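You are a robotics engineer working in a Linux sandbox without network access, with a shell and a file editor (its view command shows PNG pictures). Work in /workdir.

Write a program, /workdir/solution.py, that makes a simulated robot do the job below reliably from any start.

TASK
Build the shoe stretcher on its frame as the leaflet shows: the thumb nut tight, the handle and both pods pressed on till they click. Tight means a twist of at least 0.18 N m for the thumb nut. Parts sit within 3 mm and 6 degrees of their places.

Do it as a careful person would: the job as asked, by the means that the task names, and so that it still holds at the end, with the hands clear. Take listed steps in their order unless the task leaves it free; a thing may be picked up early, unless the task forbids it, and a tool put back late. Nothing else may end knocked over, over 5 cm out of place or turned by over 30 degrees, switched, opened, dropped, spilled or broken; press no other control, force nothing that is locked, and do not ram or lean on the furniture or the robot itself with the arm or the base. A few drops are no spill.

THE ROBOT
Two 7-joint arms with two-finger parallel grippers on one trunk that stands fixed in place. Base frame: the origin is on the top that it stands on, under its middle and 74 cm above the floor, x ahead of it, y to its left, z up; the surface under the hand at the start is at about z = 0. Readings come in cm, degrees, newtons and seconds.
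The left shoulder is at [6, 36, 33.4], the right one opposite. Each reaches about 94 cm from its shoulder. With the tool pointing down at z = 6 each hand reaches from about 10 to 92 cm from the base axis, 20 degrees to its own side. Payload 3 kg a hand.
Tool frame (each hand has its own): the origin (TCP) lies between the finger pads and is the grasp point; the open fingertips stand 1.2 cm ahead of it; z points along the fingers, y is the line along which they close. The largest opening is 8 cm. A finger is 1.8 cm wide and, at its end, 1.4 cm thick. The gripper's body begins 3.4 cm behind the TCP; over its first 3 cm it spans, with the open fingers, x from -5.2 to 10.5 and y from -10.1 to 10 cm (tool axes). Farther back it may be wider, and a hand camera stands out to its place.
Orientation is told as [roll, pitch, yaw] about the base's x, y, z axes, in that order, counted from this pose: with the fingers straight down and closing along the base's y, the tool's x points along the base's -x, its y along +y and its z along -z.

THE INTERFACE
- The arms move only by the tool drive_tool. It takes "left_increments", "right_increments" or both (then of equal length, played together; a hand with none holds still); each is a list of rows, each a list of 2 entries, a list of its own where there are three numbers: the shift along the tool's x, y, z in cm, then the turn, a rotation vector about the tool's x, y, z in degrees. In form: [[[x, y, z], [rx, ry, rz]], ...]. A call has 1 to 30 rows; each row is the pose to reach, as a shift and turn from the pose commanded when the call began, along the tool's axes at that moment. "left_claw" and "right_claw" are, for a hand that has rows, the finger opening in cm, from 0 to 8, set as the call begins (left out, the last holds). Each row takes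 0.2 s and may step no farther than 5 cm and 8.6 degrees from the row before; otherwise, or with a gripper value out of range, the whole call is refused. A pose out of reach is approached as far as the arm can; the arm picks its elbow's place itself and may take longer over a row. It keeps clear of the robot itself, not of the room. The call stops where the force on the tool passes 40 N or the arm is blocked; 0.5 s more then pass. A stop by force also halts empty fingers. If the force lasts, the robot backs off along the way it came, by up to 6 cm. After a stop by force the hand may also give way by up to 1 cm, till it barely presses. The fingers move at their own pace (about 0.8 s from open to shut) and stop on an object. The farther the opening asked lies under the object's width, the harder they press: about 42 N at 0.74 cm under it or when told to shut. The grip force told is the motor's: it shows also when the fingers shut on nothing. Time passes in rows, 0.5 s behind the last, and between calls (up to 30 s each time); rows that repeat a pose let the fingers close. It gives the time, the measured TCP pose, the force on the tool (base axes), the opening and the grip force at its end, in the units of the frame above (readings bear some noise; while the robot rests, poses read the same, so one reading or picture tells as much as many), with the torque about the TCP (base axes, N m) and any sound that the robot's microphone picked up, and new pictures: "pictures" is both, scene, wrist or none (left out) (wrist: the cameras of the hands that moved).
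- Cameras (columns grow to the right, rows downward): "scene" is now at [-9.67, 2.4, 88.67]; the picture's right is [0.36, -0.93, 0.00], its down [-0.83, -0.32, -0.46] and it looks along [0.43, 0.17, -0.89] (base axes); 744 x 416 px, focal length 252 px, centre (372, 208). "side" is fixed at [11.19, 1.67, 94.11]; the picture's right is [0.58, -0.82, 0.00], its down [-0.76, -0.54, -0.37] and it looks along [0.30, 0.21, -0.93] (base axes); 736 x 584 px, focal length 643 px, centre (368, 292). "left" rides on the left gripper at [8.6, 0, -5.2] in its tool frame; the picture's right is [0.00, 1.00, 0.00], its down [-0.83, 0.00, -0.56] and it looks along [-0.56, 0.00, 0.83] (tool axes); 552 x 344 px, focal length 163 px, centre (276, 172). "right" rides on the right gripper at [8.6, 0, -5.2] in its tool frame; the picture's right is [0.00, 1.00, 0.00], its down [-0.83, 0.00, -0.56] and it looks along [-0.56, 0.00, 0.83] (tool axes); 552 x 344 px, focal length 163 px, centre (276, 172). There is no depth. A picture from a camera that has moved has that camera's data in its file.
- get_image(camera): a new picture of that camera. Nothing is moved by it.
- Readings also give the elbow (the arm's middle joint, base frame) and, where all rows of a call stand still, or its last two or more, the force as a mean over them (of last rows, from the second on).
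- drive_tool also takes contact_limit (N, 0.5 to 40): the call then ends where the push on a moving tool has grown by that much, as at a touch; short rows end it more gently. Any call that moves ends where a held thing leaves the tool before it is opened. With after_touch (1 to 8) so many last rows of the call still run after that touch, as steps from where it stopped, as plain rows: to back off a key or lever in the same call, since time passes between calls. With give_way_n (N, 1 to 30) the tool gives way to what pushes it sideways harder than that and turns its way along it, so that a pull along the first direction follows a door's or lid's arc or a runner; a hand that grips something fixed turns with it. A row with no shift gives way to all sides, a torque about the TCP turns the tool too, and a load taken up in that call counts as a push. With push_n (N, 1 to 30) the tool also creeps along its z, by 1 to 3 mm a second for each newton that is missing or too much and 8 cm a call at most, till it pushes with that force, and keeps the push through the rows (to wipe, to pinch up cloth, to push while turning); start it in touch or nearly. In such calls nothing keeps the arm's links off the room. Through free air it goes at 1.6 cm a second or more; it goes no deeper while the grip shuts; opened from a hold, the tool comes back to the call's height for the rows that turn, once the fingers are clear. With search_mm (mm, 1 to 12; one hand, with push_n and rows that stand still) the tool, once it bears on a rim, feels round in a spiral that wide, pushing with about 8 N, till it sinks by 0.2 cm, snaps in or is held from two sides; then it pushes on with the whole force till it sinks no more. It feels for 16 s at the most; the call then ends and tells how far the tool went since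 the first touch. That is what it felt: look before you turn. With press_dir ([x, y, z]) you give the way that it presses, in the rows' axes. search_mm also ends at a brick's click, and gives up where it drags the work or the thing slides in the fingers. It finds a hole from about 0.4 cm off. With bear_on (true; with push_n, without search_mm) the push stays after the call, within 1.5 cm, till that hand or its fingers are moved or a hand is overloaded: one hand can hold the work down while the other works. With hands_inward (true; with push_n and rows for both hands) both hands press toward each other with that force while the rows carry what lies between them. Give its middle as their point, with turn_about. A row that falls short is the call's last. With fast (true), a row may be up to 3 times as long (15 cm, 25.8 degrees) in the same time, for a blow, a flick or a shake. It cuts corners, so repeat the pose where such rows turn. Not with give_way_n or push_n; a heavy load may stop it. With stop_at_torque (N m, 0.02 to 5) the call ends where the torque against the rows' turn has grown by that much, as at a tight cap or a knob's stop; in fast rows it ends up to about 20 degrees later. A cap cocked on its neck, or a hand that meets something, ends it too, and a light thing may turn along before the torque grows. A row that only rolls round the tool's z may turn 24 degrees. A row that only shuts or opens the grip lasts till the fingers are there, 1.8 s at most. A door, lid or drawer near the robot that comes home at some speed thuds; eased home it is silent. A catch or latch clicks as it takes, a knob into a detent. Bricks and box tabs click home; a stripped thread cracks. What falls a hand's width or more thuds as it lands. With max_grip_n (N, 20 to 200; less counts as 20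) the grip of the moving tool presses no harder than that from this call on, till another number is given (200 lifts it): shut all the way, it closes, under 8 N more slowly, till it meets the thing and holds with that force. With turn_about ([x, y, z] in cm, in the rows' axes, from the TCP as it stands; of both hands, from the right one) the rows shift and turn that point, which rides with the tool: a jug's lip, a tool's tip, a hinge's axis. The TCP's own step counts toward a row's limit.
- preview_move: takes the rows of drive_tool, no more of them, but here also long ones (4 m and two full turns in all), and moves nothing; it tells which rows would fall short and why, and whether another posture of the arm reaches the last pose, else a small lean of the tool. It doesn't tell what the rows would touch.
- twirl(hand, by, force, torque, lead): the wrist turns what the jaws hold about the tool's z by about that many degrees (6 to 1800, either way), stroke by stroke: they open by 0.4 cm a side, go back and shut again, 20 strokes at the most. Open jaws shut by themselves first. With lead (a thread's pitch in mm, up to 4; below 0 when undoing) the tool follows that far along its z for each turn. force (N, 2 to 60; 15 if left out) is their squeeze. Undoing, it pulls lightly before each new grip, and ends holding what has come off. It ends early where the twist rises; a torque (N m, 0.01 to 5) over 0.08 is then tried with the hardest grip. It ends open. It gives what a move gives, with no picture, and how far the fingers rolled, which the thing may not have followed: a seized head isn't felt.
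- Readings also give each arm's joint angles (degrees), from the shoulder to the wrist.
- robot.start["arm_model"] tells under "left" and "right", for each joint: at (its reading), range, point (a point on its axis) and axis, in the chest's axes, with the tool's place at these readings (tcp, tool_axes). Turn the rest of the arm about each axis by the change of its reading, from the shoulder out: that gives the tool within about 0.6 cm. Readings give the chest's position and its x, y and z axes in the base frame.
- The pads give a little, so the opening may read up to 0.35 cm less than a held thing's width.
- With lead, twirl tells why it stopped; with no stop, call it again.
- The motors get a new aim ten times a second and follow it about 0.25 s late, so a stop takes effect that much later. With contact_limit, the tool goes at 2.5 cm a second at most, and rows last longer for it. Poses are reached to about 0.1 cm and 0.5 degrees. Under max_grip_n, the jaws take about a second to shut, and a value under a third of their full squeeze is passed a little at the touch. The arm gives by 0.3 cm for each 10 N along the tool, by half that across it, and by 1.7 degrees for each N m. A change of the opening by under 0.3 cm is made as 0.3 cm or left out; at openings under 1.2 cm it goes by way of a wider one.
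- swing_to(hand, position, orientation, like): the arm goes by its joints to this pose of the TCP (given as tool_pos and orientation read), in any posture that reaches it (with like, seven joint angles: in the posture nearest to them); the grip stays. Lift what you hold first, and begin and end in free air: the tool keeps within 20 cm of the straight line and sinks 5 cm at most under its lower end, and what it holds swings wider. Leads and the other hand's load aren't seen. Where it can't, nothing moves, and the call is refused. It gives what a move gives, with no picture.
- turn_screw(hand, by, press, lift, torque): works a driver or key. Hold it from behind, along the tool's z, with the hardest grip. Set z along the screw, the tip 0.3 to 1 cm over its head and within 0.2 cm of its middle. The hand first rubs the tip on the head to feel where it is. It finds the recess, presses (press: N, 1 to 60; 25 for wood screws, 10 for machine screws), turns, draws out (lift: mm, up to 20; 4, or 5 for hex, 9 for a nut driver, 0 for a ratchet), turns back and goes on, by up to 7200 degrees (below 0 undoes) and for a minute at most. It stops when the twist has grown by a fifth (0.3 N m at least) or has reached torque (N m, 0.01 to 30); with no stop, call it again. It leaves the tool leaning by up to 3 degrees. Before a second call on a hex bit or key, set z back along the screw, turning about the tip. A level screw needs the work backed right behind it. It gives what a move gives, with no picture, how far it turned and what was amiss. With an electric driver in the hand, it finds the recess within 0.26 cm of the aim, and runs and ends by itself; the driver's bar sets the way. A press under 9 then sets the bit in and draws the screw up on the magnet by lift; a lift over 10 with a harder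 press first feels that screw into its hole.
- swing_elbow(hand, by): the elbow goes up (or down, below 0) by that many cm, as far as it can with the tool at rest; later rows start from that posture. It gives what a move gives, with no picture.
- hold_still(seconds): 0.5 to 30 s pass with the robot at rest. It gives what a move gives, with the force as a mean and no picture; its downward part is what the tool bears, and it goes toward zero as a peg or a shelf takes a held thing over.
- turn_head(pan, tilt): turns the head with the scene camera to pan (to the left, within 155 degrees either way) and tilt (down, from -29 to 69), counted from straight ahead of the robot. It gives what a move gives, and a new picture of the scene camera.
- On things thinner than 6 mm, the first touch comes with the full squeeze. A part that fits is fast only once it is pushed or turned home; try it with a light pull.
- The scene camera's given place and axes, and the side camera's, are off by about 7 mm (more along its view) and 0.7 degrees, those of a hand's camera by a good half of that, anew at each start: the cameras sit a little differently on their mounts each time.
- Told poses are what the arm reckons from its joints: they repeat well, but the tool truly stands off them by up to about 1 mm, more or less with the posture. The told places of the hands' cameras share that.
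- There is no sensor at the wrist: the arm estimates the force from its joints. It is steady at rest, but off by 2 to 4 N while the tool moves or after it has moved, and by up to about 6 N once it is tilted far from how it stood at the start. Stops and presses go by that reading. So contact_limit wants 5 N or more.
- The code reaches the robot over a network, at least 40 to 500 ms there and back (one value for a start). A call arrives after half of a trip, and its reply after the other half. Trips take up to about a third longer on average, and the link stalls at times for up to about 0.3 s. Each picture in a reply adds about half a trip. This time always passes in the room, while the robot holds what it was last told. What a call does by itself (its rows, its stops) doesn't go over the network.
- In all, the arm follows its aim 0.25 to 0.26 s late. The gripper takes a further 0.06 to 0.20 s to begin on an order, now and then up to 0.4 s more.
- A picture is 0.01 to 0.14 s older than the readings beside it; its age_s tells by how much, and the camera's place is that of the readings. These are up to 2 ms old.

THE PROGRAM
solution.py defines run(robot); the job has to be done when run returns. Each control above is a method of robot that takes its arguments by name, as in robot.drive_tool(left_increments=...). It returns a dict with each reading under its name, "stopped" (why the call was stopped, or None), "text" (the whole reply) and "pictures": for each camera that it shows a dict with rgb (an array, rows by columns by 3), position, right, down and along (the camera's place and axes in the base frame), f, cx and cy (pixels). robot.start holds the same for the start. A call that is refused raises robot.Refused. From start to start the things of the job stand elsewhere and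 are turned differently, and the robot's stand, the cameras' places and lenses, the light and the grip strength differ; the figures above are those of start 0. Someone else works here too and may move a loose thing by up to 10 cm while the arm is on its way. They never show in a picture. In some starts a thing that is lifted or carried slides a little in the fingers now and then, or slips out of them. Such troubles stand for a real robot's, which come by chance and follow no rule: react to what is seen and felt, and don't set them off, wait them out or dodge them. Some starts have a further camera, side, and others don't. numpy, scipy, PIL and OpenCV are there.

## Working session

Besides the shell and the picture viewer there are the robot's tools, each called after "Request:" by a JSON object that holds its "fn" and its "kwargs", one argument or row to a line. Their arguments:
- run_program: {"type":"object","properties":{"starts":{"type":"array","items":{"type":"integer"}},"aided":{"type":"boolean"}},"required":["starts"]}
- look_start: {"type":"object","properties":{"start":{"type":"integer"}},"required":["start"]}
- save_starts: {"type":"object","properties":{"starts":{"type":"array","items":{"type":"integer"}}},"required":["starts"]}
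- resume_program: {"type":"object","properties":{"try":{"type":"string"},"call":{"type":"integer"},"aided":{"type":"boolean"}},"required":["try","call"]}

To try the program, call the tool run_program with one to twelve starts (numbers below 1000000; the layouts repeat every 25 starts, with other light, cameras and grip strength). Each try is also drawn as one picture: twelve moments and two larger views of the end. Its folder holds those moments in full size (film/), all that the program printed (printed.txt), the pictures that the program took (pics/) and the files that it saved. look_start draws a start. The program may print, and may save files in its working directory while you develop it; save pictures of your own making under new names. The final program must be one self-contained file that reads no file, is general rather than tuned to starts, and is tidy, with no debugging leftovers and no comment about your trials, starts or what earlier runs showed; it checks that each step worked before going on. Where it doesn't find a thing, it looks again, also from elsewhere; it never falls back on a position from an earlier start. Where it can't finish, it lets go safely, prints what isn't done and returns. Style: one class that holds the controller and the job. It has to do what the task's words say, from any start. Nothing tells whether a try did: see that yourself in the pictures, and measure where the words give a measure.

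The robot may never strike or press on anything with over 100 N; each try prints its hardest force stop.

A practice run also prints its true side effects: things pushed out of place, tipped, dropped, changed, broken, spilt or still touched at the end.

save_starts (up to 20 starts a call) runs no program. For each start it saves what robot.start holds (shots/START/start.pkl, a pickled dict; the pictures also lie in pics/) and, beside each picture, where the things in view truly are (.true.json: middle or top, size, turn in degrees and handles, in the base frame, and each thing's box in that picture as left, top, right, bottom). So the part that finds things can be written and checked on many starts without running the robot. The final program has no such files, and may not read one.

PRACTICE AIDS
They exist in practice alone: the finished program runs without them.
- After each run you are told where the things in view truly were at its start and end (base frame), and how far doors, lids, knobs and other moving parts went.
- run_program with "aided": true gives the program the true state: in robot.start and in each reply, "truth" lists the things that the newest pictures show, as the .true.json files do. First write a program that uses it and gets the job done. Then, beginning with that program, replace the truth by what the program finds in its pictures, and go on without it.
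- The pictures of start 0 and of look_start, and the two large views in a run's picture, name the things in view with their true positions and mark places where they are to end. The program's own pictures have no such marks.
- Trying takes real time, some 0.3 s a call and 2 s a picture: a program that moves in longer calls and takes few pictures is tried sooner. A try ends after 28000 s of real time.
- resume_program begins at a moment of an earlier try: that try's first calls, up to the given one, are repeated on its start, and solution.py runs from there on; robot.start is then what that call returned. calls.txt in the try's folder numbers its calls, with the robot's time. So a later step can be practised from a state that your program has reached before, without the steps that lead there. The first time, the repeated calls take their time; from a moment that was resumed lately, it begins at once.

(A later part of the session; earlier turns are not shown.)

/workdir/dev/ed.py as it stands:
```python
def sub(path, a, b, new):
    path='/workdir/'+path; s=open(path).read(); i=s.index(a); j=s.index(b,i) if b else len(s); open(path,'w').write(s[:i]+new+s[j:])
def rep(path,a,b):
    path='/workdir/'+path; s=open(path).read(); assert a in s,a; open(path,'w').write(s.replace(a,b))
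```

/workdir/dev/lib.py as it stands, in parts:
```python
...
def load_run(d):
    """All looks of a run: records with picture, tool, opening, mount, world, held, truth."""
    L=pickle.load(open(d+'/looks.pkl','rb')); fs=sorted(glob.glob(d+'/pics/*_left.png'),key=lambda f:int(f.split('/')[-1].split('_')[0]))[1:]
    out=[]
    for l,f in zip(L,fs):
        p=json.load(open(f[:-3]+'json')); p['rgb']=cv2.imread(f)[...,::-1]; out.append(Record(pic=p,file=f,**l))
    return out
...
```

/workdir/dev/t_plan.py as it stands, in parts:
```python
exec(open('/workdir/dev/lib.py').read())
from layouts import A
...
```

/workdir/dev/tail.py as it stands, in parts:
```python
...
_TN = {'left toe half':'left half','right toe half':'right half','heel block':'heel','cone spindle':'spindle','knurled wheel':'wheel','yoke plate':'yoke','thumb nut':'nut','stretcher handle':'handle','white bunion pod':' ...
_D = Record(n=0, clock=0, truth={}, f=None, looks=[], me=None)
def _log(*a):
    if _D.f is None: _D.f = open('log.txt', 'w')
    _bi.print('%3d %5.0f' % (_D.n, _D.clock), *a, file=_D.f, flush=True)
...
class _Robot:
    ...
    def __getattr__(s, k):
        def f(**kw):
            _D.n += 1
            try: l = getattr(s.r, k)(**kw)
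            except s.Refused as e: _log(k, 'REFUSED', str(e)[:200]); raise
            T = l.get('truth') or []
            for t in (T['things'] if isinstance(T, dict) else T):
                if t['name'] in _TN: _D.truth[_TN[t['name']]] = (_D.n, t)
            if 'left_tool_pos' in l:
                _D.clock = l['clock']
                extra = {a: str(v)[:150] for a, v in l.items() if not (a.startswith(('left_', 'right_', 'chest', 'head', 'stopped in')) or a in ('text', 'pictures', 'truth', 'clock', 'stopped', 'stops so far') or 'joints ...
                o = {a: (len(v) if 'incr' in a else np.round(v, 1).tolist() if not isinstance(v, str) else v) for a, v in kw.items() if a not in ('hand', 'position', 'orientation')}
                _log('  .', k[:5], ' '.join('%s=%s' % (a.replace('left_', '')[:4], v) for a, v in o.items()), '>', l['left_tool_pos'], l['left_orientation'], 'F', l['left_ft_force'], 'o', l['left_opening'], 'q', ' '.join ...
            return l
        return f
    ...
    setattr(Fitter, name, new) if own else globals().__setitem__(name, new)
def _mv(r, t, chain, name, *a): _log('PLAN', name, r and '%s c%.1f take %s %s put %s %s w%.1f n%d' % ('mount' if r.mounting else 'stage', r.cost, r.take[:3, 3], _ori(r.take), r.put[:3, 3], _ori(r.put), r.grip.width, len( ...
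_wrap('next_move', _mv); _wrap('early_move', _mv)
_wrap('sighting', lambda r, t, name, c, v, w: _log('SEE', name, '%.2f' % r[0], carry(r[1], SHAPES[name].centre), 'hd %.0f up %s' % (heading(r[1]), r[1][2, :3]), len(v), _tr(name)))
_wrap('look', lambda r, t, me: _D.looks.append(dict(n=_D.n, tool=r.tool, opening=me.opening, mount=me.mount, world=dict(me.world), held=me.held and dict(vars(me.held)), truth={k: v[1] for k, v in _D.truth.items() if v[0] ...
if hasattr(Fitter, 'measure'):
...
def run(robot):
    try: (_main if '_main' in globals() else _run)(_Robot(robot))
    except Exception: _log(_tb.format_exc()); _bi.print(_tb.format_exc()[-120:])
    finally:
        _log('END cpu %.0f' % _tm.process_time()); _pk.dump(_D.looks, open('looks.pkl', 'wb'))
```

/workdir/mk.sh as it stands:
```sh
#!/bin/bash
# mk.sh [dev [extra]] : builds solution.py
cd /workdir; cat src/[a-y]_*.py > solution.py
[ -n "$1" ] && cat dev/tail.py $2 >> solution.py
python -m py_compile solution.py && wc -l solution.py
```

View /workdir/start0/pics/000_side.png

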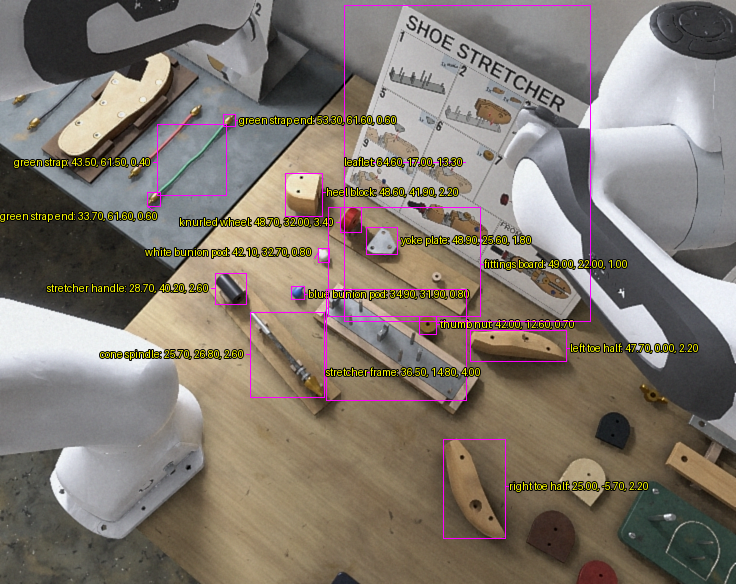

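```bash
cd /workdir && python - <<'E'
import sys; sys.path.insert(0,'dev')
from ed import *
sub('dev/tail.py',"                o = {a:","            return l","""                h = kw.get('hand') or ('right' if 'right_increments' in kw else 'left')
                o = {a: (len(v) if 'incr' in a else np.round(v, 1).tolist() if not isinstance(v, str) else v) for a, v in kw.items() if a not in ('hand', 'position', 'orientation', 'like')}
                _log('  .', h[0].upper(), k[:5], ' '.join('%s=%s' % (a.replace(h + '_', '')[:4], v) for a, v in o.items()), '>', l[h + '_tool_pos'], l[h + '_orientation'], 'F', l[h + '_ft_force'], 'o', l[h + '_opening'], 'q', ' '.join('%d' % x for x in l[h + '_joint angles']), 'STOP ' + l['stopped'][:90] if l['stopped'] else '', extra or '')
                _D.texts.append((_D.n, l['text']))
""")
rep('dev/tail.py',"looks=[], me=None","looks=[], me=None, texts=[]")
rep('dev/tail.py',"mount=me.mount,","mount=me.arm.mount, hand=me.arm.hand,")
rep('dev/tail.py',"('mount' if r.mounting else 'stage', r.cost","(r.arm.hand + (' mount' if r.mounting else ' stage'), r.cost")
rep('dev/tail.py',"_pk.dump(_D.looks, open('looks.pkl', 'wb'))","_pk.dump(_D.looks, open('looks.pkl', 'wb')); _pk.dump(_D.texts, open('texts.pkl', 'wb'))")
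rep('dev/lib.py',"fs=sorted(glob.glob(d+'/pics/*_left.png'),key=lambda f:int(f.split('/')[-1].split('_')[0]))[1:]","fs=[f for f in sorted(glob.glob(d+'/pics/*_left.png')+glob.glob(d+'/pics/*_right.png'),key=lambda f:int(f.split('/')[-1].split('_')[0])) if int(f.split('/')[-1].split('_')[0])]")
E
ls runs/023_start19/pics | head -8; ./mk.sh dev
```

```text
000_left.json
000_left.png
000_right.json
000_right.png
000_scene.json
000_scene.png
000_side.json
000_side.png
1489 solution.py
```

Request:
{"fn": "run_program", "kwargs": {
  "starts": [1,2,8,10,12,19],
  "aided": true
}}

```text
start 1: the program ran to its end; ended at 145 s after 66 calls; force stops 0; side effects: none; picture: runs/024_start1/film.png
truly, at the start (base frame, cm): left toe half middle [46.1, 3.6, 2.2], turned -88.0 degrees; right toe half middle [23.9, 3.3, 2.2], turned -97.0 degrees; heel block middle [38.8, 43.5, 2.2], turned -154.0 degrees; cone spindle middle [27.8, 25.8, 2.6], turned 88.0 degrees; knurled wheel middle [49.8, 35.5, 3.4], turned 148.0 degrees; yoke plate middle [49.9, 29.2, 1.8], turned -89.0 degrees; thumb nut middle [46.7, 15.4, 1.1], turned 96.0 degrees; stretcher handle middle [28.2, 39.5, 2.6], turned 88.0 degrees; white bunion pod middle [29.6, 9.7, 0.8], turned -5.0 degrees; blue bunion pod middle [36.8, -6.9, 0.8], turned 134.0 degrees; leaflet middle [64.6, 17.0, 13.3], turned -90.0 degrees; green strap end middle [33.7, 61.6, 0.6], turned -90.0 degrees; green strap middle [43.5, 61.5, 0.4]; red strap end middle [35.6, 67.6, 0.6], turned -90.0 degrees; stretcher frame middle [36.5, 14.8, 4.0], turned -90.0 degrees; red strap middle [43.5, 67.6, 0.4]
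truly, at the end (base frame, cm): left toe half middle [45.7, 3.7, 1.2], turned -114.0 degrees; right toe half middle [23.9, 3.3, 2.2], turned -97.0 degrees; heel block middle [38.8, 43.5, 2.2], turned -154.0 degrees; cone spindle middle [27.8, 25.8, 2.6], turned 88.0 degrees; knurled wheel middle [49.8, 35.5, 3.4], turned 148.0 degrees; yoke plate middle [49.9, 29.2, 1.8], turned -89.0 degrees; thumb nut middle [46.7, 15.4, 1.1], turned 96.0 degrees; stretcher handle middle [28.2, 39.5, 2.6], turned 88.0 degrees; white bunion pod middle [29.5, -8.6, 0.8], turned -90.0 degrees; blue bunion pod middle [36.8, -6.9, 0.8], turned 134.0 degrees; stretcher frame middle [36.5, 14.8, 4.0], turned -90.0 degrees; fittings board middle [50.0, 25.5, 1.0], turned -89.0 degrees; leaflet middle [64.6, 17.0, 13.3], turned -90.0 degrees; spindle rest middle [27.9, 29.3, 1.2], turned -92.0 degrees; pale lift middle [36.4, -18.0, 0.4], turned -95.0 degrees; rubber top piece middle [45.0, -18.0, 0.4], turned -80.0 degrees
66 the left half was not found
66 the left half was not found
66 the left half was not found
66 the left half was not found
66 the left half was not found
66 the left half was not found
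66 the left half was not found
66 Not done: left half

start 2: the program ran to its end; ended at 547 s after 732 calls; force stops 0; side effects: none; picture: runs/024_start2/film.png
truly, at the start (base frame, cm): left toe half middle [44.9, -10.6, 2.2], turned -79.0 degrees; right toe half middle [21.5, -8.0, 2.2], turned -98.0 degrees; heel block middle [48.1, 39.9, 2.2], turned 6.0 degrees; cone spindle middle [24.1, 20.3, 2.6], turned 87.0 degrees; knurled wheel middle [45.2, 29.8, 3.4], turned 97.0 degrees; yoke plate middle [45.9, 23.5, 1.8], turned -83.0 degrees; thumb nut middle [28.9, 1.8, 0.7], turned -125.0 degrees; stretcher handle middle [24.8, 34.0, 2.6], turned 87.0 degrees; white bunion pod middle [27.6, 20.5, 0.8], turned -11.0 degrees; blue bunion pod middle [31.3, -8.0, 0.8], turned 84.0 degrees; leaflet middle [64.6, 12.0, 13.3], turned -90.0 degrees; green strap end middle [33.7, 56.6, 0.6], turned -90.0 degrees; green strap middle [43.5, 56.5, 0.4]; stretcher frame middle [36.5, 9.8, 4.0], turned -90.0 degrees; fittings board middle [46.4, 19.9, 1.0], turned -83.0 degrees; red strap end middle [35.6, 62.6, 0.6], turned -90.0 degrees
truly, at the end (base frame, cm): left toe half middle [38.8, 3.5, 3.6], turned -90.0 degrees; right toe half middle [34.2, 3.4, 3.6], turned -90.0 degrees; heel block middle [48.1, 39.9, 2.2], turned 6.0 degrees; cone spindle middle [24.1, 20.3, 2.6], turned 87.0 degrees; knurled wheel middle [45.2, 29.8, 3.4], turned 97.0 degrees; yoke plate middle [45.9, 23.5, 1.8], turned -83.0 degrees; thumb nut middle [28.9, 1.8, 0.7], turned -125.0 degrees; stretcher handle middle [24.8, 34.0, 2.6], turned 87.0 degrees; white bunion pod middle [27.6, 20.5, 0.8], turned -11.0 degrees; blue bunion pod middle [31.3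, -8.0, 0.8], turned 84.0 degrees; leaflet middle [64.6, -43.0, 13.3], turned -90.0 degrees; wooden caul middle [46.2, -43.0, 1.8], turned -90.0 degrees; pressure bar middle [52.3, -43.0, 1.6], turned -90.0 degrees; bar rest middle [49.0, -43.0, 0.6], turned -90.0 degrees; cork sandal sole middle [43.5, 73.1, 2.0], turned 0.0 degrees; green strap end middle [33.7, 56.6, 0.6], turned -90.0 degrees
174 no way to a pose was found
267 no way to a pose was found
360 no way to a pose was found
453 no way to a pose was found
546 no way to a pose was found
639 no way to a pose was found
732 no way to a pose was found
732 Not done: spindle

start 8: the program ran to its end; ended at 122 s after 50 calls; force stops 0; side effects: none; picture: runs/024_start8/film.png
truly, at the start (base frame, cm): left toe half middle [50.5, -8.2, 2.2], turned -89.0 degrees; right toe half middle [27.5, -9.5, 2.2], turned -121.0 degrees; heel block middle [34.4, 32.2, 2.2], turned -42.0 degrees; cone spindle middle [18.5, 16.8, 2.6], turned 73.0 degrees; knurled wheel middle [48.5, 28.4, 3.4], turned 94.0 degrees; yoke plate middle [48.9, 22.0, 1.8], turned -86.0 degrees; thumb nut middle [41.9, 31.4, 0.7], turned -110.0 degrees; stretcher handle middle [22.5, 30.0, 2.6], turned 73.0 degrees; white bunion pod middle [42.9, 36.3, 0.8], turned 123.0 degrees; blue bunion pod middle [41.6, -5.5, 0.8], turned -86.0 degrees; leaflet middle [64.6, 12.0, 13.3], turned -90.0 degrees; green strap middle [43.5, 56.5, 0.4]; green strap end middle [33.7, 56.6, 0.6], turned -90.0 degrees; green strap end middle [53.3, 56.6, 0.6], turned -90.0 degrees; fittings board middle [49.1, 18.4, 1.0], turned -86.0 degrees; red strap middle [43.5, 62.6, 0.4]
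truly, at the end (base frame, cm): left toe half middle [51.3, -7.2, 2.2], turned -79.0 degrees; right toe half middle [27.5, -9.5, 2.2], turned -121.0 degrees; heel block middle [34.4, 32.2, 2.2], turned -42.0 degrees; cone spindle middle [18.5, 16.8, 2.6], turned 73.0 degrees; knurled wheel middle [48.5, 28.4, 3.4], turned 94.0 degrees; yoke plate middle [48.9, 22.0, 1.8], turned -86.0 degrees; thumb nut middle [41.9, 31.4, 0.7], turned -110.0 degrees; stretcher handle middle [22.5, 30.0, 2.6], turned 73.0 degrees; white bunion pod middle [42.9, 36.3, 0.8], turned 123.0 degrees; blue bunion pod middle [41.6, -5.5, 0.8], turned -86.0 degrees; rubber top piece middle [45.0, -23.0, 0.4], turned -80.0 degrees; wing nut middle [52.3, -25.2, 1.2], turned -90.0 degrees; leaflet middle [64.6, 12.0, 13.3], turned -90.0 degrees; stretcher frame middle [36.5, 9.8, 4.0], turned -90.0 degrees; pale lift middle [36.3, -23.0, 0.4], turned -95.0 degrees; fittings board middle [49.1, 18.4, 1.0], turned -86.0 degrees
50 the left half slipped out of the fingers
50 no way to take the left half
50 no way to take the left half
50 no way to take the left half
50 no way to take the left half
50 no way to take the left half
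50 no way to take the left half
50 Not done: left half

start 10: the program ran to its end; ended at 1041 s after 862 calls; force stops 32, the hardest at 58 N; side effects: none; picture: runs/024_start10/film.png
truly, at the start (base frame, cm): left toe half middle [49.1, -10.6, 2.2], turned -80.0 degrees; right toe half middle [25.4, -1.6, 2.2], turned -123.0 degrees; heel block middle [49.7, 37.4, 2.2], turned -163.0 degrees; cone spindle middle [20.5, 20.4, 2.6], turned 72.0 degrees; knurled wheel middle [49.6, 27.1, 3.4], turned 87.0 degrees; yoke plate middle [49.3, 20.8, 1.8], turned -93.0 degrees; thumb nut middle [38.5, 29.6, 0.7], turned -173.0 degrees; stretcher handle middle [24.8, 33.4, 2.6], turned 72.0 degrees; white bunion pod middle [31.8, 26.3, 0.8], turned 111.0 degrees; blue bunion pod middle [42.9, 22.4, 0.8], turned 123.0 degrees; leaflet middle [64.6, 12.0, 13.3], turned -90.0 degrees; green strap middle [43.5, 56.5, 0.4]; green strap end middle [33.7, 56.6, 0.6], turned -90.0 degrees; green strap end middle [53.3, 56.6, 0.6], turned -90.0 degrees; red strap middle [43.5, 62.6, 0.4]; red strap end middle [35.6, 62.6, 0.6], turned -90.0 degrees
truly, at the end (base frame, cm): left toe half middle [38.8, 3.3, 3.6], turned -90.0 degrees; right toe half middle [34.1, 3.4, 5.0], turned -93.0 degrees; heel block middle [36.6, 16.9, 3.6], turned -90.0 degrees; cone spindle middle [36.6, 16.1, 3.8], turned 0.0 degrees; knurled wheel middle [36.6, 21.9, 3.7], turned 0.0 degrees; yoke plate middle [49.1, 20.6, 1.8], turned -92.0 degrees; thumb nut middle [36.6, 5.6, 7.3], turned -75.0 degrees; stretcher handle middle [35.4, 26.2, 1.2], turned -175.0 degrees; white bunion pod middle [39.0, 2.4, 4.3], turned -68.0 degrees; blue bunion pod middle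 [44.7, 37.7, 0.8], turned -147.0 degrees; green strap middle [43.5, 56.5, 0.4]; green strap end middle [33.7, 56.6, 0.6], turned -90.0 degrees; fittings board middle [49.1, 17.2, 1.0], turned -93.0 degrees; red strap middle [43.5, 62.6, 0.4]; spindle rest middle [21.5, 23.8, 1.2], turned -108.0 degrees; stretcher frame middle [36.6, 9.7, 4.0], turned -90.0 degrees
63 the left half slipped out of the fingers
218 the yoke would not go on
265 the yoke would not go on
310 the yoke would not go on
355 the yoke would not go on
398 the yoke would not go on
441 the yoke would not go on
484 the yoke would not go on
484 Not done: yoke
596 the white pod would not go on
693 the blue pod would not go on
707 no way to a pose was found
769 the blue pod would not go on
796 the blue pod has turned in the fingers
858 the blue pod would not go on
862 the blue pod was not where it had been seen
862 Not done: blue pod

start 12: the program ran to its end; ended at 531 s after 998 calls; force stops 0; side effects: none; picture: runs/024_start12/film.png
truly, at the start (base frame, cm): left toe half middle [43.7, -5.9, 2.2], turned -88.0 degrees; right toe half middle [22.6, -1.4, 2.2], turned -117.0 degrees; heel block middle [35.2, 34.7, 2.2], turned -174.0 degrees; cone spindle middle [20.0, 17.1, 2.6], turned 76.0 degrees; knurled wheel middle [47.4, 28.6, 3.4], turned 95.0 degrees; yoke plate middle [48.0, 22.3, 1.8], turned -85.0 degrees; thumb nut middle [31.0, 27.3, 0.7], turned -150.0 degrees; stretcher handle middle [23.3, 30.4, 2.6], turned 76.0 degrees; white bunion pod middle [32.4, -7.5, 0.8], turned -106.0 degrees; blue bunion pod middle [38.0, 28.6, 0.8], turned 7.0 degrees; leaflet middle [64.6, 12.0, 13.3], turned -90.0 degrees; green strap middle [43.5, 56.5, 0.4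]; green strap end middle [53.3, 56.6, 0.6], turned -90.0 degrees; green strap end middle [33.7, 56.6, 0.6], turned -90.0 degrees; red strap end middle [51.4, 62.6, 0.6], turned -90.0 degrees; red strap middle [43.5, 62.6, 0.4]
truly, at the end (base frame, cm): left toe half middle [39.3, 3.5, 6.0], turned -83.0 degrees; right toe half middle [33.5, 3.1, 6.3], turned -94.0 degrees; heel block middle [35.2, 34.7, 2.2], turned -174.0 degrees; cone spindle middle [20.0, 17.1, 2.6], turned 76.0 degrees; knurled wheel middle [47.4, 28.6, 3.4], turned 95.0 degrees; yoke plate middle [48.0, 22.3, 1.8], turned -85.0 degrees; thumb nut middle [31.0, 27.3, 0.7], turned -150.0 degrees; stretcher handle middle [23.3, 30.4, 2.6], turned 76.0 degrees; white bunion pod middle [32.4, -7.5, 0.8], turned -106.0 degrees; blue bunion pod middle [38.0, 28.6, 0.8], turned 7.0 degrees; leaflet middle [64.6, -43.0, 13.3], turned -90.0 degrees; wooden caul middle [46.2, -43.0, 1.8], turned -90.0 degrees; pressure bar middle [52.3, -43.0, 1.6], turned -90.0 degrees; bar rest middle [49.0, -43.0, 0.6], turned -90.0 degrees; red strap end middle [35.6, 62.6, 0.6], turned -90.0 degrees; cork sandal sole middle [43.5, 73.1, 2.0], turned 0.0 degrees
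46 the left half was not where it had been seen
100 the left half would not go on
148 the left half would not go on
332 no way to a pose was found
443 no way to a pose was found
554 no way to a pose was found
665 no way to a pose was found
776 no way to a pose was found
887 no way to a pose was found
998 no way to a pose was found
998 Not done: spindle

start 19: the program ran to its end; ended at 818 s after 1120 calls; force stops 0; side effects: none; picture: runs/024_start19/film.png
truly, at the start (base frame, cm): left toe half middle [43.0, -11.1, 2.2], turned -91.0 degrees; right toe half middle [27.4, -6.3, 2.2], turned -73.0 degrees; heel block middle [31.9, 27.7, 2.2], turned 144.0 degrees; cone spindle middle [20.2, 18.0, 2.6], turned 79.0 degrees; knurled wheel middle [48.8, 27.7, 3.4], turned 91.0 degrees; yoke plate middle [48.9, 21.4, 1.8], turned -89.0 degrees; thumb nut middle [40.8, 26.1, 0.7], turned 148.0 degrees; stretcher handle middle [22.8, 31.5, 2.6], turned 79.0 degrees; white bunion pod middle [29.8, 11.2, 0.8], turned 34.0 degrees; blue bunion pod middle [30.2, 35.4, 0.8], turned 112.0 degrees; green strap end middle [53.3, 56.6, 0.6], turned -90.0 degrees; green strap middle [43.5, 56.5, 0.4]; leaflet middle [64.6, 12.0, 13.3], turned -90.0 degrees; red strap end middle [51.4, 62.6, 0.6], turned -90.0 degrees; red strap middle [43.5, 62.6, 0.4]; green strap end middle [33.7, 56.6, 0.6], turned -90.0 degrees
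truly, at the end (base frame, cm): left toe half middle [43.6, 5.2, 1.2], turned -67.0 degrees; right toe half middle [34.2, 3.4, 3.6], turned -90.0 degrees; heel block middle [31.9, 27.7, 2.2], turned 144.0 degrees; cone spindle middle [20.2, 18.0, 2.6], turned 79.0 degrees; knurled wheel middle [48.8, 27.7, 3.4], turned 91.0 degrees; yoke plate middle [48.9, 21.4, 1.8], turned -89.0 degrees; thumb nut middle [40.8, 26.1, 0.7], turned 148.0 degrees; stretcher handle middle [22.8, 31.5, 2.6], turned 79.0 degrees; white bunion pod middle [18.9, -7.3, 0.8], turned 130.0 degrees; blue bunion pod middle [30.2, 35.4, 0.8], turned 112.0 degrees; leaflet middle [64.6, -43.0, 13.3], turned -90.0 degrees; wooden caul middle [46.2, -43.0, 1.8], turned -90.0 degrees; pressure bar middle [52.3, -43.0, 1.6], turned -90.0 degrees; bar rest middle [49.0, -43.0, 0.6], turned -90.0 degrees; red strap end middle [35.6, 62.6, 0.6], turned -90.0 degrees; cork sandal sole middle [43.5, 73.1, 2.0], turned 0.0 degrees
103 the left half would not go on
150 the left half has turned in the fingers
152 the left half was not where it had been seen
346 no way to a pose was found
475 no way to a pose was found
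604 no way to a pose was found
733 no way to a pose was found
862 no way to a pose was found
991 no way to a pose was found
1120 no way to a pose was found
1120 Not done: spindle
```

```bash
cd /workdir && cut -c1-230 runs/024_start1/log.txt | sed -n '1,130p' | grep -v "get_i" | awk 'NR>18' | head -90
```

```text
 29    58   . R drive incr=20 > [36.57, 11.7, 15.01] [0.2, -0.1, 111.2] F [0.6, -0.7, -1.0] o 8.01 q 25 21 32 123 -17 39 -42  
 30    61   . R drive incr=15 > [36.55, 11.69, 15.0] [-0.3, -0.2, -0.1] F [3.0, -1.1, -1.4] o 8.01 q 43 18 14 123 -7 38 62  
 32    65   . R drive incr=13 > [36.55, 11.64, 14.99] [0.1, -0.2, 90.2] F [1.2, 0.0, -1.2] o 8.01 q 28 20 28 123 -15 39 -22  
 34    68   . R drive incr=12 > [36.63, 11.64, 15.01] [0.2, -0.1, 169.7] F [2.3, 1.5, -0.5] o 8.01 q 15 24 42 122 -24 41 -95  
 35    68 SEE left half 2.19 [46.12  3.71  2.2 ] hd -88 up [0. 0. 1.] 13 TRUE@35 [46.1, 3.6, 2.2] -88.0 0
 35    68 SEE right half 2.19 [23.98  3.3   2.23] hd -97 up [-0.  0.  1.] 13 TRUE@35 [23.9, 3.3, 2.2] -97.0 0
 35    68 SEE heel 2.11 [38.8  43.45  2.19] hd -153 up [-0. -0.  1.] 13 TRUE@35 [38.8, 43.5, 2.2] -154.0 0
 35    68 SEE spindle 2.03 [27.81 25.73  2.66] hd -92 up [0. 0. 1.] 13 TRUE@35 [27.8, 25.8, 2.6] 88.0 90
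 35    68 SEE wheel 2.32 [49.81 35.49  3.41] hd -89 up [-0.  0.  1.] 13 TRUE@35 [49.8, 35.5, 3.4] 148.0 90
 35    68 SEE nut 2.07 [46.61 15.41  0.7 ] hd -0 up [-1.  0. -0.] 13 TRUE@35 [46.7, 15.4, 1.1] 96.0 46
 35    68 SEE yoke 2.36 [49.93 29.24  1.76] hd -89 up [-0.  0.  1.] 13 TRUE@35 [49.9, 29.2, 1.8] -89.0 0
 35    68 SEE handle 2.45 [28.33 39.46  2.59] hd -92 up [0. 0. 1.] 13 TRUE@35 [28.2, 39.5, 2.6] 88.0 92
 35    68 SEE white pod 2.08 [29.67  9.78  0.8 ] hd 174 up [-0.  0.  1.] 13 TRUE@35 [29.6, 9.7, 0.8] -5.0 90
 35    68 SEE blue pod 2.19 [36.92 -7.    0.8 ] hd -45 up [-0.  0.  1.] 13 TRUE@35 [36.8, -6.9, 0.8] 134.0 90
 35    68 PLAN heel left mount c0.7 take [37.8  42.94  3.19] 0,0,-153 put [36.55 20.8   4.6 ] 0,0,-90 w5.3 n22 0.3s
 35    68 PLAN heel None 0.3s
 35    68 PLAN nut left stage c8.8 take [46.61 15.41  1.6 ] 0,15,-177 put [44.5  -6.    1.59] 0,15,180 w2.4 n22 2.4s
 35    68 PLAN nut None 2.4s
 35    68 PLAN white pod left stage c13.9 take [29.98  9.74  1.67] 0,30,174 put [26.04 -4.11  1.67] 0,30,160 w1.5 n19 8.4s
 35    68 PLAN white pod left stage c10.9 take [29.98  9.74  1.38] 0,0,-6 put [29.81 -8.5   1.38] 0,0,0 w1.5 n21 11.2s
 36    97   . R drive incr=1 > [36.57, 11.66, 15.89] [0.2, -0.1, 169.6] F [2.4, 0.7, -2.1] o 8.01 q 15 23 42 122 -23 42 -96  
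 37   101   . R drive incr=20 > [37.99, -43.78, 34.03] [0.2, 0.0, 22.4] F [2.3, -0.6, -1.1] o 8.01 q -31 -42 16 154 11 67 -46  
 38   103   . R drive incr=4 > [37.97, -51.99, 36.01] [0.0, -0.4, 0.2] F [2.2, 1.0, -1.5] o 8.01 q -42 -36 14 148 9 67 -35  
 39   104   . L drive incr=3 > [26.03, 70.02, 36.07] [0.2, -0.3, 0.0] F [-0.3, -0.6, -0.6] o 8.01 q -59 -28 0 142 0 65 -59  
 40   107   . L swing  > [31.57, 7.92, 25.03] [0.3, -0.2, -6.2] F [-0.6, 0.5, 0.0] o 8.01 q -2 -34 51 153 32 54 16  
 41   110   . L drive incr=11 claw=2.6 > [29.99, 9.7, 5.8] [-0.3, 0.4, -6.1] F [-0.7, -0.4, 0.3] o 2.61 q -5 14 42 159 -44 13 73  
 42   110 SEE white pod 1.80 [29.74  9.63  0.8 ] hd 175 up [-0.  0.  1.] 1 TRUE@42 [29.6, 9.7, 0.8] -5.0 90
 43   111   . L drive incr=1 > [30.05, 9.58, 4.45] [0.1, 0.0, -5.2] F [-1.1, -0.9, 0.3] o 2.61 q 1 17 34 157 -51 12 80  
 44   113   . L drive incr=8 cont=10 > [30.05, 9.57, 1.36] [0.1, 0.0, -5.2] F [0.5, -0.6, 0.7] o 2.61 q 10 23 23 153 -65 10 91  
 45   114   . L drive incr=1 claw=0.0 > [30.05, 9.6, 1.36] [-0.2, -0.2, -5.2] F [0.0, -0.8, 0.3] o 1.47 q 10 23 22 153 -66 9 92  
 46   115   . L drive incr=1 > [30.07, 9.56, 3.42] [-0.2, -0.3, -5.2] F [-0.3, 0.7, 0.3] o 1.47 q 5 19 29 156 -57 11 84  
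 47   117   . L drive incr=8 > [29.77, -8.5, 3.29] [0.0, 0.0, 0.1] F [-0.7, -0.7, 0.0] o 1.47 q 21 34 34 131 -45 26 94  
 48   117 MEAS white pod s0.82 slid [ 0.07 -0.05 -0.1   0.19  0.54  0.1 ] lag -0.54 togo [ 8.82 15.86  1.46] [  0.24 -90.56   0.05] c [29.41 -8.57  2.79] TRUE@48 [29.4, -8.5, 2.8] 31.0 90 0.2s
 49   118   . L drive incr=1 > [29.93, -8.46, 2.32] [0.2, -0.4, 0.0] F [-0.3, -0.8, 0.8] o 1.47 q 21 35 34 130 -48 26 96  
 50   120   . L drive incr=3 cont=8 > [29.86, -8.45, 1.32] [0.2, -0.4, 0.0] F [-1.2, 0.0, 3.1] o 1.47 q 23 37 32 129 -49 25 97  
 51   121   . L drive incr=1 claw=2.7 > [29.87, -8.45, 1.24] [0.2, -0.4, 0.0] F [-0.5, 0.2, 1.5] o 2.64 q 23 37 32 129 -50 25 97  
 52   122   . L drive incr=4 > [29.77, -8.4, 5.67] [0.2, -0.4, 0.0] F [0.2, 0.2, -0.5] o 2.67 q 18 31 38 132 -43 28 92  
 52   122 PLAN blue pod left mount c1.3 take [36.11 -6.18  1.51] 0,-12,-45 put [33.6   5.8   5.24] 0,78,-130 w1.5 n35 0.4s
 52   122 PLAN blue pod None 0.4s
 52   122 PLAN left half left mount c1.3 take [46.13  3.51  2.68] 0,15,-88 put [38.88  8.11  4.09] 0,15,-90 w3.5 n19 0.4s
 53   126   . L drive incr=14 claw=5.5 > [46.16, 2.39, 7.16] [0.3, 15.0, -87.8] F [-1.1, 0.3, -0.5] o 5.46 q -6 40 50 120 -52 56 -9  
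 54   126 SEE left half 2.31 [46.2   3.59  2.21] hd -88 up [-0.  0.  1.] 1 TRUE@54 [46.1, 3.6, 2.2] -88.0 0
 55   127   . L drive incr=1 > [46.21, 2.59, 5.59] [0.1, 15.5, -87.2] F [-0.6, 0.1, 0.4] o 5.46 q -5 41 48 119 -53 56 -8  
 56   130   . L drive incr=8 cont=10 > [46.3, 3.42, 2.72] [-0.1, 14.8, -87.8] F [-0.6, 0.8, -0.1] o 5.46 q -4 44 45 120 -56 53 -8  
 57   131   . L drive incr=1 claw=0.0 > [46.29, 3.42, 2.72] [-0.1, 14.8, -87.8] F [-0.6, 0.7, -0.1] o 3.42 q -4 44 45 120 -56 53 -7  
 58   132   . L drive incr=1 > [46.29, 3.37, 5.03] [-0.1, 14.8, -87.9] F [-0.6, 0.1, -1.5] o 3.42 q -6 42 48 121 -54 54 -9  
 59   133   . L drive incr=5 > [39.01, 7.97, 10.48] [0.1, 15.1, -89.8] F [-0.8, 0.4, -0.3] o 0.0 q -21 24 62 140 -45 49 -12 STOP stopped in row 4 (left hand): the held thing left the tool; the commanded pose is now the  
 60   134   . L drive incr=1 > [39.02, 7.99, 10.93] [0.1, 15.1, -89.8] F [-1.0, 0.6, -0.9] o 0.0 q -22 23 63 140 -44 49 -13  
 61   138   . L drive incr=15 > [35.07, 8.12, 17.02] [-0.2, -0.2, -0.3] F [-0.3, 0.6, 1.1] o 0.0 q -78 14 118 154 -23 34 60  
 63   141   . L drive incr=13 > [37.14, 10.26, 17.01] [-0.4, 0.1, -89.8] F [-1.7, 0.0, -0.5] o 0.0 q -67 27 101 152 -42 42 -20  
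 64   141 SEE left half 1.50 [45.51  3.98  2.21] hd 60 up [-0.  0.  1.] 2 TRUE@64 [45.7, 3.7, 1.2] -114.0 127
 65   145   . L drive incr=12 > [39.07, 8.49, 17.03] [0.0, 0.0, -170.1] F [0.0, 0.0, 0.2] o 0.0 q -56 42 92 145 -57 53 -90  
 66   145 SEE left half 1.38 [44.75  1.94  2.21] hd -108 up [-0. -0.  1.] 3 TRUE@66 [45.7, 3.7, 1.2] -114.0 127
 66   145 !! the left half was not found
 66   145 !! the left half was not found
 66   145 !! the left half was not found
 66   145 !! the left half was not found
 66   145 !! the left half was not found
 66   145 !! the left half was not found
 66   145 !! the left half was not found
 66   145 !! Not done: left half
 66   145 END cpu 38
```

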